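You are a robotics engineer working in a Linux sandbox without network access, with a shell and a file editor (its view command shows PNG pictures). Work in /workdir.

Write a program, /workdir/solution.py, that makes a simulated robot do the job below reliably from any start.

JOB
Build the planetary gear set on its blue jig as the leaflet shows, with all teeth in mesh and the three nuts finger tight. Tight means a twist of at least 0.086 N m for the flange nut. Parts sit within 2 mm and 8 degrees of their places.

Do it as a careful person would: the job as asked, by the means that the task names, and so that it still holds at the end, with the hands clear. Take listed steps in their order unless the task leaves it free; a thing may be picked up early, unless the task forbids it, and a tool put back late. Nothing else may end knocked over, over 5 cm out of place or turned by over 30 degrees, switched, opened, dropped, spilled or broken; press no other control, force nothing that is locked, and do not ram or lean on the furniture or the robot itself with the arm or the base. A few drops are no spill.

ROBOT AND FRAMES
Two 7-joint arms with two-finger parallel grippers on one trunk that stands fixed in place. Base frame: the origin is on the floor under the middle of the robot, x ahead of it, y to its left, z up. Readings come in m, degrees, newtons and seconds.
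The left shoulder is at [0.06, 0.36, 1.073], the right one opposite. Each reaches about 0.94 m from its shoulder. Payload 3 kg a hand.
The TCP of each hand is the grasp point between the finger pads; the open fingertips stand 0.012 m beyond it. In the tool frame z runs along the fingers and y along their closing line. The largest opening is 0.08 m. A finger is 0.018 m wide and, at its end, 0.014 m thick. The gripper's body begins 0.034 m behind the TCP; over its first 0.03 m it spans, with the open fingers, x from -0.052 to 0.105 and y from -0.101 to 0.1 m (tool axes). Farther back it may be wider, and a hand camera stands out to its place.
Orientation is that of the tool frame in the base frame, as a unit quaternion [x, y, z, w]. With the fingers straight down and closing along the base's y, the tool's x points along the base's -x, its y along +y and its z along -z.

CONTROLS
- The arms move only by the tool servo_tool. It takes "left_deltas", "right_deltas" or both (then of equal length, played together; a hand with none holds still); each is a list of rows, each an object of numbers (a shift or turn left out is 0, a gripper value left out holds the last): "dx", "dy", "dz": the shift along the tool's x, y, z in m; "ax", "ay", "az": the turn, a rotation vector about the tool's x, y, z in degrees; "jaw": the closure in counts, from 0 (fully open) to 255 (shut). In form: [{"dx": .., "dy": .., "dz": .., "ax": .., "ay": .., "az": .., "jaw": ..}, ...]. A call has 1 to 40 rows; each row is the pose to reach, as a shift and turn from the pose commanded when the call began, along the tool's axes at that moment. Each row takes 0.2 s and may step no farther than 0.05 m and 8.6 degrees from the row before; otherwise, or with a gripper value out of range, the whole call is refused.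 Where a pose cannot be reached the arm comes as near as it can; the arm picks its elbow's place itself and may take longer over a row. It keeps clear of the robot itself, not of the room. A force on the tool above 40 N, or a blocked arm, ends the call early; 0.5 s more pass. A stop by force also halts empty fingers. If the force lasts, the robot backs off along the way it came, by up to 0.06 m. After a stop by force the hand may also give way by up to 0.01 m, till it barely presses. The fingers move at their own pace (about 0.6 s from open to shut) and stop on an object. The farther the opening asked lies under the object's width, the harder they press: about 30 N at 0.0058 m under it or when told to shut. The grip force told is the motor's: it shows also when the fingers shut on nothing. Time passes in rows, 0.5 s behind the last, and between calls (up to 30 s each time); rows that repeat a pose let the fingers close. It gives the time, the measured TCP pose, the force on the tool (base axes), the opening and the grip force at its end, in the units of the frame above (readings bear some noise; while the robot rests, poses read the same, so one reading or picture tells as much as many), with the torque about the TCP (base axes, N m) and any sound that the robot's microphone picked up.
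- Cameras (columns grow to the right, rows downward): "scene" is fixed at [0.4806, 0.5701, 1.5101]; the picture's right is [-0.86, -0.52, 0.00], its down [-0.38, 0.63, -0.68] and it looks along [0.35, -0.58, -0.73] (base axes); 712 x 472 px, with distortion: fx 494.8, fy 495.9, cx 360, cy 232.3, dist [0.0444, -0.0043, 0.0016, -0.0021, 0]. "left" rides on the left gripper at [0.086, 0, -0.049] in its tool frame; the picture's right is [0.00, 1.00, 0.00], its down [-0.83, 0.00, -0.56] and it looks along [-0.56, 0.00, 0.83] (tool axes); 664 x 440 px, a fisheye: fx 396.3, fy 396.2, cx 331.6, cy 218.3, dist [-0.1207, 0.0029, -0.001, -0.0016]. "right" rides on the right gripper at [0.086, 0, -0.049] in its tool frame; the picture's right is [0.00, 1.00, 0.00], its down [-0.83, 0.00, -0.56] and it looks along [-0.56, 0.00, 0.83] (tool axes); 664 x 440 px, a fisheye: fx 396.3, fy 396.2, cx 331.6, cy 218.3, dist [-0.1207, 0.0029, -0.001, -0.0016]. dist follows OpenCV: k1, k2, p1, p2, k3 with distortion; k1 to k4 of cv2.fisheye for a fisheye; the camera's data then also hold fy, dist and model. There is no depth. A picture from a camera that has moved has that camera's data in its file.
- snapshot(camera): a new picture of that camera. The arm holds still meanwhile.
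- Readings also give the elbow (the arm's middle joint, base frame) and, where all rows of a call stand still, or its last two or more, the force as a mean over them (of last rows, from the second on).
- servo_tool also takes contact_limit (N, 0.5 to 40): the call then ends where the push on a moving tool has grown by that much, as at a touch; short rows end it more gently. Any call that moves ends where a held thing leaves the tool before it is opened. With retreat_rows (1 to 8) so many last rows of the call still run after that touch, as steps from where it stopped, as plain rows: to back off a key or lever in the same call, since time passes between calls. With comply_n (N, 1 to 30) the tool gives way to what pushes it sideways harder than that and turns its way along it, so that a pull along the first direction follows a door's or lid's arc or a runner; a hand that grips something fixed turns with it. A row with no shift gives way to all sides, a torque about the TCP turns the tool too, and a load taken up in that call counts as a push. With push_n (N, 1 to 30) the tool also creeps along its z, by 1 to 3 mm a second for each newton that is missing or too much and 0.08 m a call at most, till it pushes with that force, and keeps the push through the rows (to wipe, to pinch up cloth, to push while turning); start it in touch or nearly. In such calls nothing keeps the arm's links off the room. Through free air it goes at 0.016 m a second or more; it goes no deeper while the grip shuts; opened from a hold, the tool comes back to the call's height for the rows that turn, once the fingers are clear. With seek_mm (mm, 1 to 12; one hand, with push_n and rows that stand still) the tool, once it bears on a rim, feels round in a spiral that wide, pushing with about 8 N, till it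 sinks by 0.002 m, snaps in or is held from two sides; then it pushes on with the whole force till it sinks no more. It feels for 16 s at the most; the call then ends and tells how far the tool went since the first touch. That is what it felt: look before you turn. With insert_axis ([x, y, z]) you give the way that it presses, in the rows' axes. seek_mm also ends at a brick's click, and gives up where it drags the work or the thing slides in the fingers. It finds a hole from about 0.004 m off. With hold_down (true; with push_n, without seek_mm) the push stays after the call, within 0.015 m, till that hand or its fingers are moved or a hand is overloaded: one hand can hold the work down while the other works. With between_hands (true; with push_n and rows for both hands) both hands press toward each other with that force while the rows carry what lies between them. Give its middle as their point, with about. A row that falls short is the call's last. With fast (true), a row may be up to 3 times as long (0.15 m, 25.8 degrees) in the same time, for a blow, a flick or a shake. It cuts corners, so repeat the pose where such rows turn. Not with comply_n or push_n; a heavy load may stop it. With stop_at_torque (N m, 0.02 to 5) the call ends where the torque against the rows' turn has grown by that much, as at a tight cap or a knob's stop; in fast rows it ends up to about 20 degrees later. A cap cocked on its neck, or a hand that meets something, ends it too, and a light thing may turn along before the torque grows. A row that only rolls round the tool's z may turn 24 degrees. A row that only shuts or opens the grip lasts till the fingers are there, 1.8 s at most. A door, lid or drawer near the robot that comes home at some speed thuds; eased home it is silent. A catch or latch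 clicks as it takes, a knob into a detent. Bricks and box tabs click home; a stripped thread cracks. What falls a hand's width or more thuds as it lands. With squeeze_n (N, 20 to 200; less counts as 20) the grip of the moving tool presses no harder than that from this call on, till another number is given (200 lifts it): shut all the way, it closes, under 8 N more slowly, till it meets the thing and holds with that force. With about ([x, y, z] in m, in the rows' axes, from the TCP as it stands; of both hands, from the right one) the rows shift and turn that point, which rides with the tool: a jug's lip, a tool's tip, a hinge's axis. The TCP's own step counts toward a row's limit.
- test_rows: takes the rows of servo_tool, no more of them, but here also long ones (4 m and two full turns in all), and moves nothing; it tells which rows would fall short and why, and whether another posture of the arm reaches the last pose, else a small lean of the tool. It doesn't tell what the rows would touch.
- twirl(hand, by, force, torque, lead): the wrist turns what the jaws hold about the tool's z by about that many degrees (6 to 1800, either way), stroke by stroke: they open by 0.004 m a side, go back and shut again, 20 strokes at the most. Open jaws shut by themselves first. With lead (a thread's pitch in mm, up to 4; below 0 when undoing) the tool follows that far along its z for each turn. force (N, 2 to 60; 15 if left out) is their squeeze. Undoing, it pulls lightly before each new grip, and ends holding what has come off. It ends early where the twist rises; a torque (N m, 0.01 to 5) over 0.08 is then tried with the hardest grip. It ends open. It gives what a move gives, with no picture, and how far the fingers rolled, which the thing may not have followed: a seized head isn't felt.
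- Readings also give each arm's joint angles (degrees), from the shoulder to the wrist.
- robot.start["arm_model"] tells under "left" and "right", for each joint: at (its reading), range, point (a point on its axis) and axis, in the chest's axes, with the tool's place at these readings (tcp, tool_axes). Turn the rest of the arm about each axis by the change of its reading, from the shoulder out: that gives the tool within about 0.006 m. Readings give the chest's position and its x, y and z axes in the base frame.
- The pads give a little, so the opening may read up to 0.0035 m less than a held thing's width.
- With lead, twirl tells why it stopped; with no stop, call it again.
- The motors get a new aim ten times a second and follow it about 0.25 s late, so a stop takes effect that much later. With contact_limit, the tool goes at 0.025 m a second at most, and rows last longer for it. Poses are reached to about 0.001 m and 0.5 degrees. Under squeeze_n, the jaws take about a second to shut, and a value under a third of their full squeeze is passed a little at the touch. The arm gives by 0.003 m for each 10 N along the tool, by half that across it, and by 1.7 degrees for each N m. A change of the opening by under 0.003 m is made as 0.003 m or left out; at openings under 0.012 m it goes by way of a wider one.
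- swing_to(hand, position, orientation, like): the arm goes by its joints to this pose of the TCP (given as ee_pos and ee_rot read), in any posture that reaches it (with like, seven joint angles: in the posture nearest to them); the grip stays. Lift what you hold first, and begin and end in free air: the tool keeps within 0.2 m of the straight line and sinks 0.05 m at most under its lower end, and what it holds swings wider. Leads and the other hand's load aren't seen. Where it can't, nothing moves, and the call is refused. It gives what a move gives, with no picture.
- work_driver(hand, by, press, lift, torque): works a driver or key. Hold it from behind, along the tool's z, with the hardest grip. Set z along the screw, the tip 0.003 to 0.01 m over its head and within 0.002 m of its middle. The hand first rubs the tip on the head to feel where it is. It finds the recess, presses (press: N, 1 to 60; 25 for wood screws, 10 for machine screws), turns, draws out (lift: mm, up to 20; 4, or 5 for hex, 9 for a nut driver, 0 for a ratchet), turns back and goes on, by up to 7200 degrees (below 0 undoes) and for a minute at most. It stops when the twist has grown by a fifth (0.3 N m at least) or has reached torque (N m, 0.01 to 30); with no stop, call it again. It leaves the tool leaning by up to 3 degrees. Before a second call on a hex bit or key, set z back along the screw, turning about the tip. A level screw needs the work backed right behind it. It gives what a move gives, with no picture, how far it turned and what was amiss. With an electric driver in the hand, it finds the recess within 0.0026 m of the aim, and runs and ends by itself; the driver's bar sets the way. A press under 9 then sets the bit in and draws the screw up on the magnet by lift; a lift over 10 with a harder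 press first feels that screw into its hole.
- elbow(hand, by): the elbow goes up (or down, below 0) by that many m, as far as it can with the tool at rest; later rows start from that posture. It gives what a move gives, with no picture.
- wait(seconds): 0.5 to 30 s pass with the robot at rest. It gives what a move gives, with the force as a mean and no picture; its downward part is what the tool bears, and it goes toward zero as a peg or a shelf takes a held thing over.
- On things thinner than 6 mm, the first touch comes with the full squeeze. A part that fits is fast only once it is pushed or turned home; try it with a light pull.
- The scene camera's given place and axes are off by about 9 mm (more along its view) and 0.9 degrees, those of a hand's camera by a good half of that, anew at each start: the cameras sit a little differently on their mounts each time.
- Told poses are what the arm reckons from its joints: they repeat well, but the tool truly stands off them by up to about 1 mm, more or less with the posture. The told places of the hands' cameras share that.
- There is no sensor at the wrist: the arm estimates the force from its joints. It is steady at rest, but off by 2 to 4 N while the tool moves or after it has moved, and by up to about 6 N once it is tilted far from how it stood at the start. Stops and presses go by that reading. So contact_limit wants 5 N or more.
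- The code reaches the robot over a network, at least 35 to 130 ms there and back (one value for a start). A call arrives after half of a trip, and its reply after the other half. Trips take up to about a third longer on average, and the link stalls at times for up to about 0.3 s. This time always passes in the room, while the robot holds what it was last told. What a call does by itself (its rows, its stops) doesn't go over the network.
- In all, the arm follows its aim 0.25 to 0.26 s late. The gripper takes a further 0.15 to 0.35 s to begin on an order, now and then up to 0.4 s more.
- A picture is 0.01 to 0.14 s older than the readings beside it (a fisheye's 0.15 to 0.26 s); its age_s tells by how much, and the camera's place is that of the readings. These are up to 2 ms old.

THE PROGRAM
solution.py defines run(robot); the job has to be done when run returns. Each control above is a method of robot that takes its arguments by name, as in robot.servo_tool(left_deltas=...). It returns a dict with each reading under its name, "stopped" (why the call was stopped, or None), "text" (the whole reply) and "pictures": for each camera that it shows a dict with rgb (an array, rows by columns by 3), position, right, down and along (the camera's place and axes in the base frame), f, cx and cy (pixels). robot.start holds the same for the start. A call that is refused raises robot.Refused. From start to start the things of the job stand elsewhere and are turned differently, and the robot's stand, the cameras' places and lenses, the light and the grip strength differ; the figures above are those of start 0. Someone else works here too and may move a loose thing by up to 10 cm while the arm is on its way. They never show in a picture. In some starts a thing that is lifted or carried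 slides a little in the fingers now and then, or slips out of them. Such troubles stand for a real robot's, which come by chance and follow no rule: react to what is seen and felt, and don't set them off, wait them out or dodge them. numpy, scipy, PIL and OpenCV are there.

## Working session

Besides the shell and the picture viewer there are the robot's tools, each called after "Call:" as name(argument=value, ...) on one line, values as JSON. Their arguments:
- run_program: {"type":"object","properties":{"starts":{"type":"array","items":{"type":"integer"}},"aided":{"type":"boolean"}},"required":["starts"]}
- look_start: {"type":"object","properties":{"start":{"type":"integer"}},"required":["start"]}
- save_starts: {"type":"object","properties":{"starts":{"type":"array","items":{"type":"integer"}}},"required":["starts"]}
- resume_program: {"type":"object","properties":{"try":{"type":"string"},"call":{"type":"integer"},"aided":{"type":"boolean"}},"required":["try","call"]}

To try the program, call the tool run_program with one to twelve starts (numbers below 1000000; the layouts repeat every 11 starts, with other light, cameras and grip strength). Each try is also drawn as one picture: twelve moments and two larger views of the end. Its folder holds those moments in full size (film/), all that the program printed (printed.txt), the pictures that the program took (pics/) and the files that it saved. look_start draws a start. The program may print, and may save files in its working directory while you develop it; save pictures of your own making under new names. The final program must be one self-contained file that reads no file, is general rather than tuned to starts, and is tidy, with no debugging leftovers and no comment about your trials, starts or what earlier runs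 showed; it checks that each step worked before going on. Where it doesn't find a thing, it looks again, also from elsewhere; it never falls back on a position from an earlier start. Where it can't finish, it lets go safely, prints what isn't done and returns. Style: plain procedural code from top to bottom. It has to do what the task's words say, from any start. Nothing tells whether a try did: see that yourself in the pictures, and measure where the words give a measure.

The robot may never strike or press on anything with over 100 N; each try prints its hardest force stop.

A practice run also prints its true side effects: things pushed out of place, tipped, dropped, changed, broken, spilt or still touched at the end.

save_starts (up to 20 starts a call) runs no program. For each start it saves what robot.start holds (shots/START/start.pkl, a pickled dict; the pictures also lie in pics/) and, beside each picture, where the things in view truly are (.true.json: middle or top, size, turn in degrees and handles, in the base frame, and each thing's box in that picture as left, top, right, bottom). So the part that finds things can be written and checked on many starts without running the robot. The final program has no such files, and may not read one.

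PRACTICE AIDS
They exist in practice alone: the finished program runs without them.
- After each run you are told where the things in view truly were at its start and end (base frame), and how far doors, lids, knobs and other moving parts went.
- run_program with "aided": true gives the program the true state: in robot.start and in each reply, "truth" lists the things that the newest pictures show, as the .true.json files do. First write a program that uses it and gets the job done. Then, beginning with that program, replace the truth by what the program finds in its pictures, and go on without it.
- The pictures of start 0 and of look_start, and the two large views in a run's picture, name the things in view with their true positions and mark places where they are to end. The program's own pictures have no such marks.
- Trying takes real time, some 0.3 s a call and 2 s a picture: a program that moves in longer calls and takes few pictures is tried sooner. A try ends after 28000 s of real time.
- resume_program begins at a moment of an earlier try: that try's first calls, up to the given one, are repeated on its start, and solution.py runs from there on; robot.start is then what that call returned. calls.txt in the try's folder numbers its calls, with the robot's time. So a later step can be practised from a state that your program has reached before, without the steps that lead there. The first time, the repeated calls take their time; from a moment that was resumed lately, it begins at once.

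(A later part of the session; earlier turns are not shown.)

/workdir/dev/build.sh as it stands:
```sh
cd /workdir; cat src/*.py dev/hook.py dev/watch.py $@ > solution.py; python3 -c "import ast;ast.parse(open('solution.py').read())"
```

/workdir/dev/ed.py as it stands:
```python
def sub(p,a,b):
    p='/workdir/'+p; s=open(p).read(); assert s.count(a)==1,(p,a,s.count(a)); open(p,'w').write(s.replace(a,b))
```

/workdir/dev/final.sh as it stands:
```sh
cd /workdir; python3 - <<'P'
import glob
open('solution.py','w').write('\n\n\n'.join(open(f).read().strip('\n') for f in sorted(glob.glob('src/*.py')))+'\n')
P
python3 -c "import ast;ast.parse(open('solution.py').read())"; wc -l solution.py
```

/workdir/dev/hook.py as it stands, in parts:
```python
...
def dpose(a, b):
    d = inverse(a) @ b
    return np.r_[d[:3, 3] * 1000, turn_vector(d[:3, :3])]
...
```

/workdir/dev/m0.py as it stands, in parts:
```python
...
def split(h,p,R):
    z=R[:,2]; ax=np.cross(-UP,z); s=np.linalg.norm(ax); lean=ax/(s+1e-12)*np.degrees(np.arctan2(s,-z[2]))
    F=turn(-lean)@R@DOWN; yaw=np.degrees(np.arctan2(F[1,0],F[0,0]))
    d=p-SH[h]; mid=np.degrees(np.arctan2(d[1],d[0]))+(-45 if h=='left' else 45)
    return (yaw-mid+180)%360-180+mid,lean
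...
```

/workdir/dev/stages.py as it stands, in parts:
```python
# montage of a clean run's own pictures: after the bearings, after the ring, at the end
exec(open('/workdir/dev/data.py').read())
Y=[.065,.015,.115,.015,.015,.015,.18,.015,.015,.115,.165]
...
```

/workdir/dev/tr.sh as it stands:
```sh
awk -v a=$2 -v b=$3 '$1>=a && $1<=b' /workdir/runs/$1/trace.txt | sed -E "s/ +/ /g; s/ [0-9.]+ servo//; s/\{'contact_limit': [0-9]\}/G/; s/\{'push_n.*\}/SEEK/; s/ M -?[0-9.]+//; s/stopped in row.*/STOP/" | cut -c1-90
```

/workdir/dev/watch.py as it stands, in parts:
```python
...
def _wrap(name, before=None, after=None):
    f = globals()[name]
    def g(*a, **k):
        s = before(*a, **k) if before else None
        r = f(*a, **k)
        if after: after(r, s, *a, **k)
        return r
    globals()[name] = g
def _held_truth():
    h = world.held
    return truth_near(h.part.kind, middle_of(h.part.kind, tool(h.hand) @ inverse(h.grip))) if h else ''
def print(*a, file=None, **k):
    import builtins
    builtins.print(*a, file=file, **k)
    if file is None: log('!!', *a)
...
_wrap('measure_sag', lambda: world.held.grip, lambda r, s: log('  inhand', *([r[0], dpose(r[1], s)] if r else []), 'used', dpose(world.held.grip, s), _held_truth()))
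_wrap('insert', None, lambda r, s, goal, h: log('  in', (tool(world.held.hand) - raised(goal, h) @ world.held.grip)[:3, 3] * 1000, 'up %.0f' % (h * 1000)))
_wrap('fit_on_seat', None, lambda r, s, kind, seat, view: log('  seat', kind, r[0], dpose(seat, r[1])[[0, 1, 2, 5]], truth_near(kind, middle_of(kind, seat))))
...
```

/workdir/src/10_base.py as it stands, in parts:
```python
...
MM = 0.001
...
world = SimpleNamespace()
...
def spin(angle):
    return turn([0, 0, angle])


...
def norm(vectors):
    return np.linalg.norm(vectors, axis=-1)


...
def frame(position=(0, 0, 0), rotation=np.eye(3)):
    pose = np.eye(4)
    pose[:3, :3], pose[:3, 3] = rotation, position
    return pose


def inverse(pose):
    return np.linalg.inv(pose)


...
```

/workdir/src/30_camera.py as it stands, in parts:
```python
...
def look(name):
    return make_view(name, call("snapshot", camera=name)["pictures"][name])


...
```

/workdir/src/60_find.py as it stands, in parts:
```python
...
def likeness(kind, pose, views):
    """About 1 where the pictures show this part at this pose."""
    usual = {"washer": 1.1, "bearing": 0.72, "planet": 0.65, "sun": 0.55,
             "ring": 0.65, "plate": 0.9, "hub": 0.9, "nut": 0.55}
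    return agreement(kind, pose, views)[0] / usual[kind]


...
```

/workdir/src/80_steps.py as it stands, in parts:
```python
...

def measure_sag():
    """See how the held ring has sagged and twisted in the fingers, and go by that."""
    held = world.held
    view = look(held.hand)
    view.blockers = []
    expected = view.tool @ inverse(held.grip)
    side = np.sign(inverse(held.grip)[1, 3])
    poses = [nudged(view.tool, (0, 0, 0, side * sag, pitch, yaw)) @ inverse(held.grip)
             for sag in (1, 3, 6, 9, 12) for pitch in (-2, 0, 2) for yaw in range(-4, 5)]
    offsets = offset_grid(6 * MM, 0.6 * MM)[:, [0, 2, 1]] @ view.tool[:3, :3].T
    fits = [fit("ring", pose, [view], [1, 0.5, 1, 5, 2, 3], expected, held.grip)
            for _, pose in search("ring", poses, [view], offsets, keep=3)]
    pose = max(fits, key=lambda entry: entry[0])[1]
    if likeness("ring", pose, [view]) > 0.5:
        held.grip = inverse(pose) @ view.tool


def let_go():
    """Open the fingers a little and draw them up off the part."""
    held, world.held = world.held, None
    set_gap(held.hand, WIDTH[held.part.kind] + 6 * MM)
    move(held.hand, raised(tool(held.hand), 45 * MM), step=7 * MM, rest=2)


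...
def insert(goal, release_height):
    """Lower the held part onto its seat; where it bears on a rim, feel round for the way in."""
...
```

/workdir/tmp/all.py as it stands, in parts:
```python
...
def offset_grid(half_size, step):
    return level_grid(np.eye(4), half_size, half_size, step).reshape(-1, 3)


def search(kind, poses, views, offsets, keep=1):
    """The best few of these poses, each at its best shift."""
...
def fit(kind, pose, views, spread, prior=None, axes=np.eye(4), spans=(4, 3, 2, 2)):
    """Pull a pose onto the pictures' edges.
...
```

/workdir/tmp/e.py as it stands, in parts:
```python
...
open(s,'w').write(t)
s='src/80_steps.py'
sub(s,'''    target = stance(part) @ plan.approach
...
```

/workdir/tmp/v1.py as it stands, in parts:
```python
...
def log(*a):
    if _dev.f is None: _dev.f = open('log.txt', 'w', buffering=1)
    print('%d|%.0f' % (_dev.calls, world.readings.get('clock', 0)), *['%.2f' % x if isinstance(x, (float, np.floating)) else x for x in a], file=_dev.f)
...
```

Call:
run_program(starts=[25,28,29,33,35,40,65,1013], aided=true)

```text
start 25: the program ran to its end; ended at 714 s after 444 calls; force stops 0; side effects: none; picture: runs/031_start25/film.png
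truly, at the start (base frame, m): bronze thrust washer middle [0.819, -0.252, 0.759], turned -90.0 degrees; needle bearing middle [0.576, 0.013, 0.749], turned -55.0 degrees; planet gear middle [0.631, 0.073, 0.749], turned 173.0 degrees; needle bearing middle [0.644, -0.333, 0.749], turned -27.0 degrees; planet gear middle [0.6, -0.042, 0.749], turned 150.0 degrees; needle bearing middle [0.853, -0.085, 0.749], turned 151.0 degrees; planet gear middle [0.703, -0.35, 0.749], turned -114.0 degrees; sun gear middle [0.74, -0.155, 0.777], turned -130.0 degrees; ring gear middle [0.631, 0.275, 0.755], turned 41.0 degrees; three-armed plate middle [0.792, 0.269, 0.756], turned 84.0 degrees; flange nut middle [0.602, -0.132, 0.763], turned -90.0 degrees; flange nut middle [0.602, -0.198, 0.763], turned -90.0 degrees; flange nut middle [0.601, -0.264, 0.763], turned -90.0 degrees; parts board middle [0.722, -0.199, 0.751], turned -90.0 degrees
truly, at the end (base frame, m): planet gear middle [0.738, 0.053, 0.789], turned 144.0 degrees; planet gear middle [0.804, 0.015, 0.789], turned 96.0 degrees; planet gear middle [0.738, -0.024, 0.789], turned -119.0 degrees; sun gear middle [0.76, 0.015, 0.809], turned -45.0 degrees; ring gear middle [0.76, 0.015, 0.789], turned 177.0 degrees; three-armed plate middle [0.754, 0.024, 0.807], turned 30.0 degrees; flange nut middle [0.804, 0.015, 0.818], turned -120.0 degrees; flange nut middle [0.738, 0.053, 0.818], turned -31.0 degrees; flange nut middle [0.738, -0.023, 0.818], turned -16.0 degrees; parts board middle [0.721, -0.201, 0.751], turned -91.0 degrees
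The gear set is built and its nuts are tight.

start 28: the program ran to its end; ended at 663 s after 442 calls; force stops 0; side effects: none; picture: runs/031_start28/film.png
truly, at the start (base frame, m): bronze thrust washer middle [0.626, -0.057, 0.759], turned -135.0 degrees; needle bearing middle [0.384, 0.037, 0.749], turned -63.0 degrees; planet gear middle [0.68, 0.091, 0.757], turned 32.0 degrees; needle bearing middle [0.788, 0.049, 0.749], turned -37.0 degrees; planet gear middle [0.472, -0.043, 0.749], turned 25.0 degrees; needle bearing middle [0.683, 0.151, 0.759], turned 135.0 degrees; planet gear middle [0.629, 0.043, 0.757], turned 107.0 degrees; sun gear middle [0.723, -0.166, 0.769], turned 42.0 degrees; ring gear middle [0.896, 0.448, 0.757], turned 112.0 degrees; three-armed plate middle [0.665, 0.289, 0.748], turned -117.0 degrees; flange nut middle [0.556, 0.181, 0.763], turned -135.0 degrees; flange nut middle [0.509, 0.134, 0.763], turned -135.0 degrees; flange nut middle [0.462, 0.088, 0.763], turned -135.0 degrees; parts board middle [0.594, 0.049, 0.751], turned -135.0 degrees
truly, at the end (base frame, m): planet gear middle [0.718, 0.169, 0.789], turned 171.0 degrees; planet gear middle [0.791, 0.15, 0.789], turned 74.0 degrees; planet gear middle [0.771, 0.223, 0.789], turned 123.0 degrees; sun gear middle [0.76, 0.18, 0.809], turned 121.0 degrees; ring gear middle [0.76, 0.18, 0.789], turned -8.0 degrees; three-armed plate middle [0.768, 0.173, 0.807], turned -135.0 degrees; flange nut middle [0.718, 0.169, 0.818], turned -76.0 degrees; flange nut middle [0.771, 0.223, 0.818], turned -135.0 degrees; flange nut middle [0.791, 0.149, 0.818], turned -105.0 degrees; parts board middle [0.594, 0.05, 0.751], turned -135.0 degrees
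The gear set is built and its nuts are tight.

start 29: the program ran to its end; ended at 728 s after 462 calls; force stops 1, the hardest at 40 N; side effects: none; picture: runs/031_start29/film.png
truly, at the start (base frame, m): bronze thrust washer middle [0.833, -0.247, 0.759], turned -90.0 degrees; needle bearing middle [0.565, -0.156, 0.749], turned 5.0 degrees; planet gear middle [0.81, -0.384, 0.749], turned -59.0 degrees; needle bearing middle [0.629, -0.05, 0.749], turned -159.0 degrees; planet gear middle [0.617, 0.022, 0.749], turned 126.0 degrees; needle bearing middle [0.754, -0.196, 0.757], turned 45.0 degrees; planet gear middle [0.732, -0.301, 0.754], turned -10.0 degrees; sun gear middle [0.935, -0.283, 0.769], turned 53.0 degrees; ring gear middle [0.614, 0.261, 0.757], turned -48.0 degrees; three-armed plate middle [0.855, 0.328, 0.754], turned 3.0 degrees; flange nut middle [0.615, -0.129, 0.763], turned -90.0 degrees; flange nut middle [0.615, -0.195, 0.763], turned -90.0 degrees; flange nut middle [0.615, -0.261, 0.763], turned -90.0 degrees; parts board middle [0.725, 0.237, 0.751], turned -88.0 degrees; parts board middle [0.735, -0.195, 0.751], turned -90.0 degrees
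truly, at the end (base frame, m): needle bearing middle [0.738, 0.053, 0.789], turned -86.0 degrees; planet gear middle [0.738, 0.053, 0.789], turned 23.0 degrees; needle bearing middle [0.804, 0.015, 0.789], turned 155.0 degrees; planet gear middle [0.804, 0.015, 0.789], turned 94.0 degrees; planet gear middle [0.738, -0.023, 0.789], turned 47.0 degrees; sun gear middle [0.76, 0.015, 0.809], turned 16.0 degrees; ring gear middle [0.76, 0.015, 0.789], turned 50.0 degrees; three-armed plate middle [0.758, 0.025, 0.807], turned 11.0 degrees; flange nut middle [0.804, 0.015, 0.818], turned -121.0 degrees; flange nut middle [0.738, -0.023, 0.818], turned -14.0 degrees; flange nut middle [0.738, 0.053, 0.818], turned -32.0 degrees; parts board middle [0.726, 0.237, 0.751], turned -88.0 degrees; parts board middle [0.735, -0.195, 0.751], turned -90.0 degrees
The gear set is built and its nuts are tight.

start 33: the program ran to its end; ended at 646 s after 427 calls; force stops 0; side effects: none; picture: runs/031_start33/film.png
truly, at the start (base frame, m): bronze thrust washer middle [0.825, -0.164, 0.759], turned -89.0 degrees; needle bearing middle [0.655, 0.025, 0.749], turned 90.0 degrees; planet gear middle [0.792, -0.042, 0.757], turned -41.0 degrees; needle bearing middle [0.722, -0.026, 0.757], turned 132.0 degrees; planet gear middle [0.593, 0.063, 0.749], turned 160.0 degrees; needle bearing middle [0.772, -0.184, 0.757], turned -25.0 degrees; planet gear middle [0.848, -0.296, 0.749], turned 58.0 degrees; sun gear middle [0.762, -0.277, 0.769], turned 130.0 degrees; ring gear middle [0.638, 0.256, 0.757], turned 11.0 degrees; three-armed plate middle [0.823, 0.174, 0.758], turned -149.0 degrees; flange nut middle [0.605, -0.049, 0.763], turned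 -89.0 degrees; flange nut middle [0.606, -0.115, 0.763], turned -89.0 degrees; flange nut middle [0.607, -0.181, 0.763], turned -89.0 degrees; parts board middle [0.735, 0.26, 0.751], turned -90.0 degrees; parts board middle [0.726, -0.113, 0.751], turned -89.0 degrees
truly, at the end (base frame, m): planet gear middle [0.738, 0.026, 0.789], turned -70.0 degrees; planet gear middle [0.804, 0.065, 0.789], turned 26.0 degrees; planet gear middle [0.738, 0.103, 0.789], turned 98.0 degrees; sun gear middle [0.76, 0.065, 0.809], turned -121.0 degrees; ring gear middle [0.76, 0.065, 0.789], turned 37.0 degrees; three-armed plate middle [0.771, 0.065, 0.807], turned -90.0 degrees; flange nut middle [0.804, 0.065, 0.818], turned -149.0 degrees; flange nut middle [0.738, 0.103, 0.818], turned -76.0 degrees; flange nut middle [0.738, 0.027, 0.818], turned -106.0 degrees; parts board middle [0.735, 0.26, 0.751], turned -90.0 degrees; parts board middle [0.726, -0.113, 0.751], turned -89.0 degrees
The gear set is built and its nuts are tight.

start 35: the program ran to its end; ended at 650 s after 444 calls; force stops 0; side effects: none; picture: runs/031_start35/film.png
truly, at the start (base frame, m): bronze thrust washer middle [0.833, -0.147, 0.759], turned -90.0 degrees; needle bearing middle [0.593, 0.098, 0.749], turned -20.0 degrees; planet gear middle [0.734, -0.224, 0.749], turned 87.0 degrees; needle bearing middle [0.56, -0.169, 0.749], turned 134.0 degrees; planet gear middle [0.613, 0.04, 0.749], turned 81.0 degrees; needle bearing middle [0.728, -0.014, 0.757], turned 173.0 degrees; planet gear middle [0.735, -0.126, 0.757], turned -18.0 degrees; sun gear middle [0.65, 0.118, 0.774], turned -76.0 degrees; ring gear middle [0.619, 0.422, 0.755], turned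 143.0 degrees; three-armed plate middle [0.801, 0.355, 0.766], turned -89.0 degrees; flange nut middle [0.615, -0.029, 0.763], turned -90.0 degrees; flange nut middle [0.615, -0.095, 0.763], turned -90.0 degrees; flange nut middle [0.615, -0.161, 0.763], turned -90.0 degrees; parts board middle [0.735, -0.095, 0.751], turned -90.0 degrees; parts board middle [0.714, 0.354, 0.751], turned -89.0 degrees
truly, at the end (base frame, m): planet gear middle [0.738, 0.077, 0.789], turned -168.0 degrees; planet gear middle [0.804, 0.115, 0.789], turned 0.0 degrees; planet gear middle [0.738, 0.152, 0.789], turned -71.0 degrees; sun gear middle [0.76, 0.115, 0.809], turned -135.0 degrees; ring gear middle [0.76, 0.114, 0.789], turned -97.0 degrees; three-armed plate middle [0.771, 0.115, 0.807], turned -90.0 degrees; flange nut middle [0.804, 0.115, 0.818], turned -151.0 degrees; flange nut middle [0.738, 0.153, 0.818], turned -76.0 degrees; flange nut middle [0.738, 0.077, 0.818], turned -45.0 degrees; parts board middle [0.735, -0.095, 0.751], turned -90.0 degrees; parts board middle [0.714, 0.354, 0.751], turned -89.0 degrees
The gear set is built and its nuts are tight.

start 40: the program ran to its end; ended at 963 s after 576 calls; force stops 0; side effects: none; picture: runs/031_start40/film.png
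truly, at the start (base frame, m): bronze thrust washer middle [0.833, -0.247, 0.759], turned -90.0 degrees; needle bearing middle [0.565, -0.156, 0.749], turned 5.0 degrees; planet gear middle [0.81, -0.384, 0.749], turned -59.0 degrees; needle bearing middle [0.629, -0.05, 0.749], turned -159.0 degrees; planet gear middle [0.617, 0.022, 0.749], turned 126.0 degrees; needle bearing middle [0.754, -0.196, 0.757], turned 45.0 degrees; planet gear middle [0.732, -0.3, 0.754], turned -10.0 degrees; sun gear middle [0.935, -0.283, 0.769], turned 53.0 degrees; ring gear middle [0.614, 0.261, 0.757], turned -48.0 degrees; three-armed plate middle [0.855, 0.329, 0.754], turned 3.0 degrees; flange nut middle [0.615, -0.129, 0.763], turned -90.0 degrees; flange nut middle [0.615, -0.195, 0.763], turned -90.0 degrees; flange nut middle [0.615, -0.261, 0.763], turned -90.0 degrees; parts board middle [0.725, 0.238, 0.751], turned -88.0 degrees; parts board middle [0.735, -0.195, 0.751], turned -90.0 degrees
truly, at the end (base frame, m): planet gear middle [0.738, 0.053, 0.789], turned 5.0 degrees; planet gear middle [0.804, 0.016, 0.789], turned 78.0 degrees; planet gear middle [0.738, -0.023, 0.789], turned 30.0 degrees; sun gear middle [0.76, 0.015, 0.809], turned 27.0 degrees; ring gear middle [0.76, 0.015, 0.789], turned 45.0 degrees; three-armed plate middle [0.754, 0.025, 0.807], turned 30.0 degrees; flange nut middle [0.804, 0.015, 0.818], turned -118.0 degrees; flange nut middle [0.738, 0.053, 0.818], turned 4.0 degrees; flange nut middle [0.738, -0.023, 0.818], turned -15.0 degrees; parts board middle [0.725, 0.238, 0.751], turned -88.0 degrees; parts board middle [0.735, -0.195, 0.751], turned -90.0 degrees
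Setback: the planet slipped out of the fingers.
Setback: the plate is not on its seat.
The gear set is built and its nuts are tight.

start 65: the program ran to its end; ended at 687 s after 458 calls; force stops 0; side effects: none; picture: runs/031_start65/film.png
truly, at the start (base frame, m): bronze thrust washer middle [0.81, -0.065, 0.759], turned -88.0 degrees; needle bearing middle [0.728, -0.006, 0.757], turned -166.0 degrees; planet gear middle [0.627, 0.137, 0.749], turned 91.0 degrees; needle bearing middle [0.589, 0.234, 0.749], turned 69.0 degrees; planet gear middle [0.657, 0.226, 0.749], turned 81.0 degrees; needle bearing middle [0.674, -0.049, 0.757], turned 90.0 degrees; planet gear middle [0.729, -0.108, 0.757], turned 87.0 degrees; sun gear middle [0.698, -0.218, 0.769], turned 68.0 degrees; ring gear middle [0.665, 0.454, 0.756], turned -102.0 degrees; three-armed plate middle [0.822, 0.4, 0.756], turned -18.0 degrees; flange nut middle [0.588, 0.045, 0.763], turned -88.0 degrees; flange nut middle [0.59, -0.021, 0.763], turned -88.0 degrees; flange nut middle [0.593, -0.087, 0.763], turned -88.0 degrees; parts board middle [0.722, 0.356, 0.751], turned -95.0 degrees; parts board middle [0.71, -0.017, 0.751], turned -88.0 degrees
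truly, at the end (base frame, m): planet gear middle [0.803, 0.165, 0.789], turned -168.0 degrees; planet gear middle [0.738, 0.202, 0.789], turned 25.0 degrees; planet gear middle [0.738, 0.127, 0.789], turned -144.0 degrees; sun gear middle [0.76, 0.165, 0.809], turned -180.0 degrees; ring gear middle [0.76, 0.165, 0.789], turned 30.0 degrees; three-armed plate middle [0.771, 0.165, 0.807], turned -90.0 degrees; flange nut middle [0.804, 0.165, 0.818], turned -152.0 degrees; flange nut middle [0.738, 0.127, 0.818], turned -105.0 degrees; flange nut middle [0.738, 0.203, 0.818], turned -76.0 degrees; parts board middle [0.722, 0.356, 0.751], turned -95.0 degrees; parts board middle [0.71, -0.017, 0.751], turned -88.0 degrees
The gear set is built and its nuts are tight.

start 1013: the program ran to its end; ended at 1034 s after 660 calls; force stops 1, the hardest at 69 N; side effects: none; picture: runs/031_start1013/film.png
truly, at the start (base frame, m): bronze thrust washer middle [0.833, -0.247, 0.759], turned -90.0 degrees; needle bearing middle [0.853, -0.111, 0.757], turned 21.0 degrees; planet gear middle [0.698, -0.365, 0.749], turned 98.0 degrees; needle bearing middle [0.811, 0.09, 0.759], turned -78.0 degrees; planet gear middle [0.606, 0.036, 0.749], turned -130.0 degrees; needle bearing middle [0.633, -0.062, 0.749], turned -20.0 degrees; planet gear middle [0.787, -0.347, 0.749], turned 141.0 degrees; sun gear middle [0.949, -0.316, 0.769], turned -28.0 degrees; ring gear middle [0.626, 0.195, 0.757], turned 84.0 degrees; three-armed plate middle [0.768, 0.305, 0.756], turned 96.0 degrees; flange nut middle [0.615, -0.129, 0.763], turned -90.0 degrees; flange nut middle [0.615, -0.195, 0.763], turned -90.0 degrees; flange nut middle [0.615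, -0.261, 0.763], turned -90.0 degrees; parts board middle [0.735, 0.222, 0.751], turned -91.0 degrees
truly, at the end (base frame, m): planet gear middle [0.738, -0.023, 0.789], turned 95.0 degrees; planet gear middle [0.804, 0.015, 0.789], turned -144.0 degrees; planet gear middle [0.738, 0.053, 0.789], turned -146.0 degrees; sun gear middle [0.76, 0.015, 0.809], turned -75.0 degrees; ring gear middle [0.76, 0.015, 0.789], turned 56.0 degrees; three-armed plate middle [0.771, 0.015, 0.807], turned -90.0 degrees; flange nut middle [0.804, 0.015, 0.818], turned -59.0 degrees; flange nut middle [0.738, -0.023, 0.818], turned -15.0 degrees; flange nut middle [0.738, 0.053, 0.818], turned -105.0 degrees; parts board middle [0.736, 0.222, 0.751], turned -91.0 degrees
Setback: the planet is no longer where it was.
Setback: the plate slipped out of the fingers.
Setback: something is in the way at the plate.
Setback: the nut does not go in.
The gear set is built and its nuts are tight.
```

```bash
cd /workdir && bash dev/final.sh; python3 dev/sum.py runs/031* | grep -v inhand
```

```text
1655 solution.py
== 031_start1013 layout 1
42|74 UNWOUND right [-10. -19. -0.]
washer 104|167 in [ 0.1 -0.2 6. ] up 7
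169|272 PICK bearing left tilt 15 cost 5.21 gap 26 at [812.1 90.2 749.6] lean 0
227|362 !! Setback: the planet is no longer where it was.
planet 288|457 seek the force on the tool passed its limit at 69
sun 333|543 seek
385|630 !! Setback: the plate slipped out of the fingers.
435|694 !! Setback: something is in the way at the plate.
556|881 !! Setback: the nut does not go in.
563|897 SETDOWN [570. -58.7 739.6] lean 0
nut 626|983 in [0.1 0.6 2.5] up 0
660|1034 END built 13 left 0 real 801 seeks 12
== 031_start25 layout 3
157|250 PICK bearing right tilt 18 cost 3.38 gap 56 at [853.4 -84.8 740.1] lean 0
444|714 END built 13 left 0 real 543 seeks 5
== 031_start28 layout 6
washer 112|162 in [0.1 0.4 7.6] up 7
165|245 PICK bearing left tilt 0 cost 5.08 gap 26 at [683.5 151.1 750.7] lean 0
442|663 END built 13 left 0 real 558 seeks 6
== 031_start29 layout 7
plate 370|585 seek the force on the tool passed its limit at 40
plate 374|602 in [-1.2 -0.5 5. ] up 0
462|728 END built 13 left 0 real 569 seeks 6
== 031_start33 layout 0
washer 103|156 in [-0.2 0.6 5.9] up 7
162|246 PICK bearing left tilt 66 cost 5.22 gap 26 at [646.1 25.2 749. ] lean 92
427|646 END built 13 left 0 real 512 seeks 2
== 031_start35 layout 2
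washer 104|152 in [ 0.2 -0.2 8.6] up 7
444|650 END built 13 left 0 real 503 seeks 2
== 031_start40 layout 7
77|110 survey 12 of 13 min 0.91
265|424 !! Setback: the planet slipped out of the fingers.
plate 419|674 in [-0.9 -0.2 8.3] up 0
422|678 seat plate 0.42 [-0.9 -1.3 0.1 93.4] true[-2.7 11.3 
425|685 seat plate 0.40 [ 1.6 0.1 -0.2 91.3] true[-2.7 11.3 
427|689 seat plate 0.40 [ 1.5 1. 0.1 99.5] true[-2.7 11.3 9.
427|689 !! Setback: the plate is not on its seat.
471|774 seat plate 0.43 [ -0.9 -2. 0.3 102.9] true[-2.7 11.3
471|774 seat plate 0.27 [ 1.1 1.2 0.5 94.3] true[-2.7 11.3 9
471|774 seat plate 0.45 [ 1.2 1.2 0.3 99.5] true[-2.7 11.3 9
471|774 hunt plate [(array([759.8, 15. , 808.7]), 7)]
576|963 END built 13 left 0 real 1067 seeks 7
== 031_start65 layout 10
101|163 SETDOWN [ 578.4 -184.8 740.2] lean 0
washer 128|203 in [ 0.5 -0.5 5.4] up 7
131|207 PRESS
458|687 END built 13 left 0 real 541 seeks 4
```

```bash
cd /workdir; sed -E 's/ +/ /g' runs/031_start29/log.txt | awk -F'|' '$1>=335 && $1<=380' | cut -c1-140; bash dev/tr.sh 031_start29 352 377; echo;  sed -E 's/ +/ /g' runs/031_start1013/log.txt | awk -F'|' '$1>=262 && $1<=340' | cut -c1-140; bash dev/tr.sh 031_start1013 277 293
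```

```text
339|537 in [-0.5 -0.3 -1.2] up 16
342|541 seat ring 0.85 [0.1 0. 0.6 6.6] true[-0.1 0.6 -0. ] y50.0 t0
342|541 PICK plate left tilt 15 cost 1.27 gap 42 at [855.5 316. 747.8] lean 10
359|566 got [-0.8 -0.6 -0.2] gap 33.50 N 31.30
370|585 seek the force on the tool passed its limit at 40 
372|592 seek it sank and bears again, or is held from two 
374|602 seek it sank and bears again, or is held from two 
374|602 in [-1.2 -0.5 5. ] up 0
377|606 seat plate 0.80 [ -0.5 -0.7 0.8 100.6] true[-2.1 10.6 -0.5] y11.0 t0
377|606 PICK nut left tilt 15 cost 0.93 gap 21 at [ 615.2 -129.2 759.1] lean 0
352 l 2 [859.7 320.6 791.5] F [-1.5 0.7 0.8] gap 42.2 
353 l 2 [859.7 320.7 791.5] F [-1.5 0.7 0.9] gap 42.2 
354 l 2 [859.6 319.2 791.4] F [-2. 1.8 0.8] gap 42.2 
355 l 2 [859.2 320. 791.2] F [-2. 0.8 0.4] gap 42.2 
356 l 10 G [857. 317.7 767.4] F [-1.1 0.6 0.1] gap 42.2 
357 l 2 [857.1 317.7 767.6] F [-1.5 0.4 2. ] gap 33.5 
358 l 4 [856.9 318.1 788.6] F [-1.5 0.1 -2.4] gap 33.5 
359 l 5 [856.8 318.3 888.6] F [-0.7 1.4 -1.7] gap 33.5 
360 l 8 [759.5 14.2 892.3] F [ 0.1 0.8 -2.1] gap 33.5 
361 l 3 [760.4 14.1 875.8] F [ 0.1 0.8 -1.6] gap 33.5 
362 l 4 G [760.1 14.5 867. ] F [-0.8 0.8 -2.5] gap 33.5 
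363 l 11 G [759.4 14.8 839.5] F [ 0.6 1. -2.3] gap 33.5 
364 l 2 [760.1 14.1 839.9] F [ 0.5 1.1 -2.6] gap 33.5 
365 l 2 [759.9 14.6 840.9] F [ 0. 1.2 -2.7] gap 33.5 
366 l 2 [759.7 14.5 840. ] F [ 0. 1.4 -2.6] gap 33.5 
367 l 2 [759.7 14.5 840.1] F [ 0. 1.4 -2.6] gap 33.5 
368 l 2 [760.2 13.8 840. ] F [ 0.6 0.8 -3.6] gap 33.5 
369 l 11 G [760.7 13.8 837.2] F [-0.2 1.3 -2.5] gap 33.5 STOP
370 l 2 SEEK [761.8 15.6 837.3] F [-2.5 0.3 0.6] gap 33.3 STOP
371 l 10 G [761.8 15.5 837.3] F [-2.4 0.2 0. ] gap 33.3 STOP
372 l 2 SEEK [758.6 15.8 837.4] F [ 1.2 -0.9 -1.4] gap 33.3 STOP
373 l 10 G [758.6 15.7 837.3] F [ 0.7 -0.7 0. ] gap 33.3 STOP
374 l 2 SEEK [758.8 13.8 824.3] F [-0.6 0.1 0.1] gap 32.6 STOP
375 l 2 [758.9 13.8 824.4] F [-0.9 -0.7 0.2] gap 39.8 
376 l 9 [758.6 14.2 869.6] F [-0.8 -0.4 0. ] gap 39.8 

266|402 survey 8 of 8 min 0.76
266|402 PICK planet right tilt 8 cost 0.25 gap 46 at [ 787. -346. 739.1] lean 0
280|438 got [-0.5 -0.2 0. ] gap 36.60 N 43.20
288|457 seek the force on the tool passed its limit at 69
288|457 in [-0.6 -0.2 -1.6] up 0
291|461 seat planet 0.71 [ 0.4 0.6 -0.1 0.2] true[-0.2 -0.1 0.4] y-144.0 t0
291|461 PICK planet right tilt 0 cost 0.11 gap 46 at [ 632.8 -332. 739.2] lean 0
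305|480 got [-0.4 0.4 -0. ] gap 36.60 N 43.80
310|491 in [-0.3 0. -0.7] up 0
313|495 seat planet 0.77 [ 0.1 -0.5 -0.2 -0.2] true[-0.1 -0.1 0.4] y96.0 t0
313|495 PICK sun right tilt 45 cost 4.00 gap 29 at [ 948.6 -315.2 740.2] lean 0
327|515 got [-0.3 -0.4 -0.2] gap 20.80 N 44.10
333|543 seek 
333|543 in [-0. -0.4 0.3] up 0
336|547 seat sun 1.24 [-0.7 -0.4 0.2 -0.2] true[-0.1 -0. 0.4] y-75.0 t0
277 r 10 G [ 786.7 -346.2 756.3] F [ 0.1 -0.6 -0.5] gap 45.9 
278 r 2 [ 786.6 -346.2 756.1] F [-0.3 -0.6 -0.4] gap 36.6 
279 r 4 [ 786.3 -346.3 777.1] F [ 1.7 -0.5 -2.1] gap 36.6 
280 r 5 [ 786.5 -345.2 889.3] F [-0.7 -0.5 -1.8] gap 36.6 
281 r 11 [738.3 52.4 887.6] F [ 0.2 0.3 -1.5] gap 36.6 
282 r 3 [738.2 53. 851.8] F [ 1.3 -0.2 -0.1] gap 36.6 
283 r 5 G [737.6 53.7 841.8] F [ 0.1 -0.4 -1. ] gap 36.6 
284 r 2 [738.6 53. 841.5] F [-0.2 -1. -1.2] gap 36.6 
285 r 10 G [738.4 53.4 816.7] F [-0.2 -2.1 -0.2] gap 36.6 
286 r 2 [738.3 53.2 817.9] F [-0.3 -1.7 -0.5] gap 36.6 
287 r 12 G [738. 53. 812.7] F [ 0.5 -0.9 -1.9] gap 36.6 STOP
288 r 2 SEEK [737.5 52.9 794.9] F [-0.1 -0.3 -1. ] gap 36.6 STOP
289 r 2 [737.8 52.6 795.1] F [ 0.4 -0.4 -0.2] gap 43.6 
290 r 9 [737.6 52.6 840.2] F [-0.2 0.6 -1.7] gap 43.6 
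292 r 2 [737.7 52.1 890. ] F [ 1. -1.3 -1.5] gap 43.6 
293 r 15 [ 631.6 -331.6 889.4] F [ 0.4 -0.4 0. ] gap 43.6 
```

```bash
cd /workdir && grep -E "^288 " runs/031_start1013/trace.txt | cut -c150-520; grep -E "^333 " runs/031_start1013/trace.txt | cut -c60-520; grep -E "^(370|372|374) " runs/031_start29/trace.txt | sed 's/.*(.the left/(/'; python3 - <<'E'
import glob,re,collections
C=collections.Counter(); N=collections.Counter(); rows=[]
for d in glob.glob('/workdir/runs/028*')+glob.glob('/workdir/runs/031*')+glob.glob('/workdir/runs/021*'):
    tr={int(l.split()[0]):l for l in open(d+'/trace.txt')}; n=0
    for l in open(d+'/log.txt'):
        w=l.split()
        if len(w)<2: continue
        if w[1]=='PICK': k=w[2]; n=0
        if w[1]=='seek':
            c=int(w[0].split('|')[0]); n+=1
            P=lambda c:[float(x) for x in re.search(r'\[(.*?)\]',tr[c])[1].split()]
            if n==1: rows.append((k,round(P(c)[0]-P(c-1)[0],1),round(P(c)[1]-P(c-1)[1],1),round(P(c)[2]-P(c-1)[2]),round(float(tr[c].split()[1])-float(tr[c-1].split()[1]))))
        if w[1]=='in': N[k]+=1; C[k,n]+=1
print(N); print(sorted(C.items()))
for k in N: print(k,[r[1:] for r in rows if r[0]==k][:22])
E
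```

```text
he tool passed its limit at 69 N (the readings are from after the ('the right tool went since the first touch', [-0.0005, -0.0006, -0.0013])
1 831. ] F [3.5 4.  2.3] M 0.06 gap 20.8  ('the right tool went since the first touch', [0.0, -0.0003, 0.0])
( tool went since the first touch', [0.0017, 0.0019, 0.0])
( tool went since the first touch', [-0.0033, 0.0003, 0.0002])
( tool went since the first touch', [-0.0001, -0.0017, -0.013])
Counter({'bearing': 81, 'planet': 80, 'nut': 75, 'washer': 29, 'sun': 26, 'plate': 26, 'ring': 25})
[(('bearing', 0), 35), (('bearing', 1), 42), (('bearing', 2), 1), (('bearing', 3), 3), (('nut', 0), 62), (('nut', 1), 12), (('nut', 3), 1), (('planet', 0), 57), (('planet', 1), 19), (('planet', 2), 3), (('planet', 3), 1), (('plate', 0), 20), (('plate', 1), 3), (('plate', 2), 1), (('plate', 3), 2), (('ring', 0), 25), (('sun', 0), 18), (('sun', 1), 5), (('sun', 2), 1), (('sun', 3), 2), (('washer', 0), 26), (('washer', 1), 2), (('washer', 3), 1)]
washer [(-0.9, -1.7, -5, 10), (0.4, -0.5, -2, 8), (-0.1, -0.1, -6, 2)]
bearing [(-0.3, 0.1, 0, 4), (-0.9, 0.7, -17, 7), (-0.2, 0.2, 0, 4), (-0.7, 0.4, -18, 6), (-0.4, 0.2, -17, 3), (0.1, 0.2, -18, 6), (-0.5, 0.1, -17, 5), (-0.2, -0.1, -17, 3), (-1.6, -0.3, -17, 6), (-0.3, 0.6, -18, 3), (-0.2, 0.1, -17, 3), (-0.6, -0.1, -18, 4), (-0.9, 0.5, -18, 6), (0.3, -0.2, -17, 6), (-0.4, 0.0, -17, 8), (-0.5, 0.0, -18, 3), (-0.5, -0.2, -18, 6), (-0.6, -0.2, -18, 4), (-1.1, -0.2, -17, 5), (-0.6, 0.4, -18, 4), (-0.1, 0.2, -17, 4), (-0.1, -0.1, -17, 6)]
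planet [(-0.3, 0.1, -16, 3), (0.3, -0.4, -15, 4), (-0.6, -0.4, -15, 4), (0.5, 0.2, -17, 18), (-1.1, -0.1, 0, 4), (0.3, 1.0, -9, 4), (-0.4, 0.3, -17, 3), (-1.2, 0.3, -16, 6), (-0.3, -0.3, -7, 4), (-0.2, -0.5, -20, 12), (-0.3, 0.4, -16, 7), (-0.3, -0.1, -16, 6), (0.1, 0.1, -15, 6), (-0.2, 0.5, -17, 4), (-0.1, 0.6, -16, 3), (-0.5, -0.1, -18, 7), (-0.3, 0.2, -17, 4), (0.1, -0.2, -1, 5), (0.4, -0.1, 0, 6), (-1.1, 0.0, -17, 4), (-0.5, 0.3, -19, 12), (-0.1, -0.4, -15, 6)]
sun [(-0.1, -0.7, -13, 3), (-1.1, -0.4, 0, 17), (-1.9, -1.7, -10, 6), (-0.8, -0.8, -15, 6), (0.2, -0.3, -11, 18), (-0.2, 0.4, -11, 11), (-2.1, 0.1, -11, 3), (-0.6, -0.8, -11, 18)]
ring []
plate [(-1.2, 0.8, 0, 9), (-0.4, 0.6, -16, 3), (-2.5, 0.3, 0, 8), (-0.7, -0.3, -19, 6), (1.1, 1.8, 0, 5), (0.2, 0.2, -16, 6)]
nut [(-0.5, 0.2, -4, 4), (-1.1, -0.3, -4, 4), (-0.8, -0.3, -3, 5), (-0.2, 0.1, -3, 4), (-3.0, 1.0, -5, 6), (-0.6, 0.1, -3, 7), (-0.3, 0.0, -3, 5), (-0.1, -0.1, 0, 4), (-0.1, 0.1, 0, 4), (-0.6, 0.2, -4, 4), (0.0, -0.1, 0, 5), (-0.7, -0.1, -3, 5), (-1.5, -0.9, -4, 5), (-0.4, -0.3, -3, 5)]
```

```bash
cd /workdir && for d in runs/020* runs/021* runs/017*; do sed -E 's/ +/ /g' $d/log.txt | awk -v d=${d##*start} '/PICK/{p=($3=="plate")} p&&/inhand/{sub(/^[^ ]* inhand /,""); sub(/used.*true/,"true"); printf "%s %s", d,$0} p&&/seek/{printf " S"} p&&/ in \[/{sub(/^[^ ]* /,""); print " "$0}'; done; python3 - <<'E'
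import glob,re,collections,numpy as np
R=collections.defaultdict(list)
for d in glob.glob('/workdir/runs/028*')+glob.glob('/workdir/runs/031*')+glob.glob('/workdir/runs/021*'):
    for l in open(d+'/log.txt'):
        w=l.split()
        if len(w)<2: continue
        if w[1]=='PICK': k=w[2]; h=w[3]; n=0
        if w[1]=='seek': n=1
        if w[1]=='in': R[k,h,n].append([float(x) for x in re.search(r'\[(.*?)\]',l)[1].split()])
for k in sorted(R):
    if len(R[k])>3: print(k,len(R[k]),np.median(R[k],0).round(2),np.std(R[k],0).round(2))
E
```

```text
24 0.64 [ 0.6 -0.2 -0.7 0.1 -0.5 0.1] true[10.5 0.9 0.6] y-90.0 t1 in [ 0. -0.5 -0.5] up 0
26 0.71 [ 0.5 0.1 -1.4 0. 0.4 0.1] true[-5.2 -9.8 -1. ] y150.0 t0 in [-0.1 -0.5 -0.6] up 0
27 0.63 [ 0.5 0.2 -0.4 0.1 -0.1 -0.2] true[10.9 0.2 -0.7] y-90.0 t0 in [ 0.4 -0.7 0.2] up 0
30 0.65 [-1.3 0.1 1.7 -0.1 -0.9 -0.3] true[-6.3 11. -0.2] y30.0 t0 in [ 0.2 -0.4 1.2] up 0
31 0.79 [ 1.4 0. -0.1 -0.3 0.1 -0.2] used [ 0. 0. 0. -0. 0. 0.]  S in [-0.6 -1.3 -0.3] up 0
25 0.67 [-1. -0.1 1.4 0.6 -2. 0.1] true[-5.6 8.9 -0.1] y30.0 t0 in [0.4 0.2 0.4] up 0
29 0.74 [ 0.6 0.3 -0.1 0.5 0.2 -0.1] true[-4.8 9.9 -0.9] y30.0 t1 S in [-0.1 -0.2 -0.3] up 0
32 0.58 [-1.7 0.4 -0.5 0.1 4.1 0.4] true[10.6 1.4 -0.9] y-91.0 t0 in [ 0.6 -0.8 -0.4] up 0
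33 0.69 [-0.1 -0.1 1.1 0.1 -1.9 -0. ] true[10.1 0.3 0.9] y-90.0 t2 in [ 0.1 -0.3 -0.4] up 0
34 0.66 [-0.7 0. -0.1 0.1 -0.4 -0.5] true[-5.4 10.6 0.6] y30.0 t2 in [ 0.1 -0.4 -0.2] up 0
37 0.64 [-1.1 0.2 0.6 -0.5 -2.5 0. ] true[-4.7 -9.1 -0. ] y150.0 t0 in [-0.2 0.4 -0.8] up 0
22 0.62 [-1.5 -0.1 -0.9 0.6 5.1 0. ] true[10.9 0.3 0.5] y-90.0 t2 in [-0.2 -0.5 -0.6] up 0
23 0.62 [-0.9 -0.1 0.2 0.5 0.2 0.3] true[-5.9 10.6 0.6] y30.0 t2 in [ 0.2 -0.3 -0.4] up 0
('bearing', 'left', 0) 25 [ 0.  -0.1  0.5] [0.28 0.4  0.62]
('bearing', 'left', 1) 34 [-0.45  0.    0.3 ] [0.45 0.68 1.06]
('bearing', 'right', 0) 10 [0.15 0.05 0.1 ] [0.27 0.34 0.51]
('bearing', 'right', 1) 12 [-0.45 -0.1   0.2 ] [0.66 0.36 0.9 ]
('nut', 'left', 0) 40 [-0.2  -0.05 -0.1 ] [0.32 0.39 0.42]
('nut', 'left', 1) 11 [-0.6  0.3 -0.4] [0.65 0.67 1.06]
('nut', 'right', 0) 22 [0.   0.   0.15] [0.36 0.29 0.64]
('planet', 'left', 0) 32 [ 0.1 -0.1  0.2] [0.31 0.3  0.41]
('planet', 'left', 1) 14 [-0.35  0.15 -0.1 ] [0.39 0.46 1.13]
('planet', 'right', 0) 25 [0.1 0.  0. ] [0.24 0.29 0.36]
('planet', 'right', 1) 9 [-0.4  0.  -0.6] [0.59 0.65 1.21]
('plate', 'left', 0) 20 [ 0.2  -0.3  -0.05] [0.3  0.35 0.57]
('plate', 'left', 1) 6 [-0.55  0.05  0.75] [0.97 0.64 3.31]
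('ring', 'left', 0) 20 [ 0.  0. -1.] [0.28 0.41 0.38]
('ring', 'right', 0) 5 [-0.4  0.  -1. ] [0.18 0.12 0.2 ]
('sun', 'left', 0) 8 [ 0.   -0.2  -0.15] [0.17 0.24 0.43]
('sun', 'right', 0) 10 [-0.05  0.05  0.15] [0.28 0.25 0.49]
('sun', 'right', 1) 6 [-0.65 -0.3   0.45] [0.34 0.43 1.33]
('washer', 'left', 0) 6 [ 0.1  -0.45  0.  ] [0.33 0.53 3.28]
('washer', 'right', 0) 20 [ 0.15  0.2  -0.4 ] [0.24 0.49 3.5 ]
```

```bash
cd /workdir && python3 - <<'E'
import glob,re,collections,numpy as np
R=collections.defaultdict(list)
for d in glob.glob('/workdir/runs/028*')+glob.glob('/workdir/runs/031*')+glob.glob('/workdir/runs/021*'):
    prev=''
    for l in open(d+'/log.txt'):
        w=l.split()
        if len(w)<2: continue
        if w[1]=='seat' and prev in('in','TIGHTEN'): R[w[2]+prev[0]].append([float(w[3])]+[float(x) for x in re.search(r'\[(.*?)\]',l)[1].split()][:3])
        prev=w[1]
for k in sorted(R):
    a=np.array(R[k]); print(k,len(a),np.sort(a[:,0])[:6],np.median(a[:,0]),'off',np.sort(np.linalg.norm(a[:,1:],axis=1))[-4:].round(1))
E
sed -E 's/ +/ /g' runs/031_start1013/log.txt | awk -F'|' '$1>=365' | cut -c1-130; bash dev/tr.sh 031_start40 410 420
```

```text
bearingi 81 [0.42 0.61 0.63 0.63 0.64 0.66] 0.8 off [1.4 1.5 1.6 1.7]
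nutT 33 [0.66 0.68 0.7  0.7  0.71 0.72] 0.8 off [1.2 1.2 1.3 1.7]
nuti 75 [0.85 0.88 0.88 0.89 0.92 0.94] 1.1 off [1.3 1.3 1.3 1.6]
planeti 80 [0.6  0.64 0.68 0.71 0.72 0.72] 0.91 off [1.6 1.6 1.7 2.1]
platei 26 [0.42 0.7  0.73 0.74 0.74 0.75] 0.765 off [1.6 1.9 2.  2.3]
ringi 25 [0.83 0.85 0.85 0.87 0.87 0.88] 0.96 off [1.  1.  1.  1.6]
suni 26 [1.24 1.24 1.25 1.26 1.26 1.26] 1.32 off [1.1 1.2 1.5 1.6]
washeri 29 [0.03 0.12 0.17 0.43 0.48 0.49] 0.57 off [1.9 2.2 2.3 2.4]
367|603 seat ring 0.83 [-0.2 0.6 0.1 6.3] true[-0.1 -0. 0.4] y56.0 t0
367|603 PICK plate left tilt 8 cost 0.66 gap 42 at [779. 306.4 747.6] lean 8
384|628 got [ 0.3 -0.4 -1.9] gap 33.70 N 43.70
385|630 !! Setback: the plate slipped out of the fingers.
422|668 survey 4 of 4 min 0.84
422|668 PICK plate left tilt 8 cost 0.39 gap 42 at [764.9 220.3 747.4] lean 0
435|694 !! Setback: something is in the way at the plate.
474|735 survey 4 of 4 min 0.80
474|735 PICK plate left tilt 8 cost 0.41 gap 42 at [765.9 220.8 748.1] lean 0
489|764 got [ 0.1 -0.1 -1.2] gap 33.70 N 44.20
501|788 seek it sank and bears again, or is held from two 
501|788 in [-0.2 0.3 1.5] up 0
504|792 seat plate 0.83 [-0.9 0.6 -0.5 0.2] true[10.9 -0. -0.1] y-90.0 t0
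504|792 PICK nut left tilt 15 cost 1.05 gap 21 at [ 615. -128.5 758.6] lean 0
518|810 got [-0.1 0.4 -0.1] gap 12.20 N 44.00
527|823 in [-0.6 0.4 -0.2] up 0
530|827 seat nut 1.25 [-0.5 0.7 0.1 5.7] true[ 0.1 0. -0.1] y-59.0 t0
530|827 PICK nut right tilt 8 cost 0.76 gap 21 at [ 615.1 -260.8 758.4] lean 0
545|852 got [-0.8 -0.9 0.5] gap 11.90 N 44.40
552|866 seek it sank and bears again, or is held from two
554|875 seek it sank and bears again, or is held from two
556|881 seek it sank and bears again, or is held from two
556|881 !! Setback: the nut does not go in.
563|897 SETDOWN [570. -58.7 739.6] lean 0
602|938 survey 2 of 2 min 1.04
602|938 PICK nut left tilt 8 cost 0.55 gap 21 at [569.8 -57.8 740.5] lean 0
616|960 got [0. 0. 0.1] gap 12.20 N 44.00
622|971 seek it sank and bears again, or is held from two 
624|976 seek it sank and bears again, or is held from two 
626|983 seek it sank and bears again, or is held from two 
626|983 in [0.1 0.6 2.5] up 0
629|987 seat nut 1.10 [ 0.5 0.1 0.1 14.1] true[-0.2 -0.1 -0.1] y-105.0 t0
629|987 PICK nut right tilt 8 cost 0.56 gap 21 at [ 614.6 -194.8 757.7] lean 0
646|1012 got [ 0.5 -0.2 -0.2] gap 12.20 N 44.30
653|1022 in [-0.2 -0. -1.1] up 0
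656|1025 seat nut 0.92 [ 0.8 -0.2 0.3 48.6] true[-0.1 -0.1 -0.1] y-15.0 t0
660|1034 !! The gear set is built and its nuts are tight.
660|1034 END built 13 left 0 real 801
410 l 2 [759.3 15. 840.4] F [ 0.7 -0.9 -1.1] gap 33.5 
411 l 2 [758.7 14.4 839.8] F [ 1. -0.7 -1.3] gap 33.5 
412 l 2 [758.7 14.4 839.8] F [ 0.9 -0.7 -1.3] gap 33.5 
413 l 2 [759.6 13.6 840.3] F [ 1. -0.4 -0.8] gap 33.5 
414 l 12 G [759.7 13.9 837. ] F [0.2 0.5 1.3] gap 33.5 STOP
415 l 2 SEEK [757.2 14.2 836.9] F [1.2 1.5 0. ] gap 32.8 STOP
416 l 10 G [757.3 14.1 836.9] F [1.1 0.6 0.8] gap 32.8 STOP
417 l 2 SEEK [758.7 14.4 827.3] F [ 1.7 -1.4 0.5] gap 32.8 STOP
418 l 5 G [758.7 14.4 827.3] F [ 1.5 -0.8 0.5] gap 32.8 STOP
419 l 2 SEEK [758.1 14.1 827.3] F [ 3.8 -1.7 -2.4] gap 32.8 STOP
420 l 2 [758.2 14.1 827.4] F [ 1.8 -0.6 0.2] gap 39.6 
```

```bash
cd /workdir && python3 - <<'E'
import sys; sys.path.insert(0,'/workdir/dev')
from ed import sub
sub('src/80_steps.py','''def let_go():''','''def measure_twist():
    """See how the held plate has turned in the fingers, and go by that."""
    held = world.held
    view = look(held.hand)
    view.blockers = []
    expected = view.tool @ inverse(held.grip)
    poses = [expected @ frame(rotation=spin(angle)) for angle in range(-20, 21)]
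    pose = search("plate", poses, [view], offset_grid(4 * MM, 0.5 * MM))[0][1]
    pose = fit("plate", pose, [view], [1, 0.5, 0.3, 1, 3, 5], expected, held.grip)[1]
    if likeness("plate", pose, [view]) > 0.5:
        held.grip = inverse(pose) @ view.tool


def let_go():''')
sub('src/80_steps.py','''        measure_sag()
''','''        measure_sag()
    if kind == "plate":
        measure_twist()
''')
sub('dev/watch.py','''_wrap('insert',''','''_wrap('measure_twist', lambda: world.held.grip, lambda r, s: log('  twist', dpose(inverse(s), inverse(world.held.grip)), _held_truth()))
_wrap('insert',''')
E
grep -n "PICK plate" runs/031_start40/log.txt runs/028_start51/log.txt| cut -c1-150; echo /workdir/runs/031_start29/cp_342.pkl > tmp/resume.txt; cat > dev/stop.py <<'E'
_sl = steps_left
def steps_left():
    return _sl() if len(world.built) < STOP_AT else []
def withdraw(*a): pass
E
(cat dev/stop.py; echo "STOP_AT = 10") > tmp/stop10.py; bash dev/build.sh tmp/stop10.py
```

```text
runs/031_start40/log.txt:52:388|611 PICK plate left tilt 15 cost 1.29 gap 42 at [855.  316.6 747.2] lean 9
runs/031_start40/log.txt:67:471|774 PICK plate left tilt 0 cost 1.18 gap 42 at [759.8  15.  808.7] lean 7
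runs/028_start51/log.txt:51:385|588 PICK plate left tilt 15 cost 1.34 gap 42 at [855.8 316.4 747.3] lean 10
```

Call:
resume_program(try="031_start29", call=342, aided=true)

```text
start 29: the program ran to its end; ended at 595 s after 34 calls; force stops 0; side effects: none; picture: runs/032_start29/film.png
truly, at the start (base frame, m): bronze thrust washer middle [0.833, -0.247, 0.759], turned -90.0 degrees; needle bearing middle [0.565, -0.156, 0.749], turned 5.0 degrees; planet gear middle [0.81, -0.384, 0.749], turned -59.0 degrees; needle bearing middle [0.629, -0.05, 0.749], turned -159.0 degrees; planet gear middle [0.617, 0.022, 0.749], turned 126.0 degrees; needle bearing middle [0.754, -0.196, 0.757], turned 45.0 degrees; planet gear middle [0.732, -0.301, 0.754], turned -10.0 degrees; sun gear middle [0.935, -0.283, 0.769], turned 53.0 degrees; ring gear middle [0.614, 0.261, 0.757], turned -48.0 degrees; three-armed plate middle [0.855, 0.328, 0.754], turned 3.0 degrees; flange nut middle [0.615, -0.129, 0.763], turned -90.0 degrees; flange nut middle [0.615, -0.195, 0.763], turned -90.0 degrees; flange nut middle [0.615, -0.261, 0.763], turned -90.0 degrees; parts board middle [0.725, 0.237, 0.751], turned -88.0 degrees; parts board middle [0.735, -0.195, 0.751], turned -90.0 degrees
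truly, at the end (base frame, m): planet gear middle [0.738, 0.053, 0.789], turned 24.0 degrees; planet gear middle [0.804, 0.015, 0.789], turned 96.0 degrees; planet gear middle [0.738, -0.023, 0.789], turned 48.0 degrees; sun gear middle [0.76, 0.015, 0.809], turned 15.0 degrees; ring gear middle [0.76, 0.015, 0.789], turned 50.0 degrees; three-armed plate middle [0.755, 0.024, 0.807], turned 30.0 degrees; flange nut middle [0.615, -0.129, 0.763], turned -90.0 degrees; flange nut middle [0.615, -0.195, 0.763], turned -90.0 degrees; flange nut middle [0.615, -0.261, 0.763], turned -90.0 degrees; parts board middle [0.726, 0.237, 0.751], turned -88.0 degrees
The gear set is built and its nuts are tight.
```

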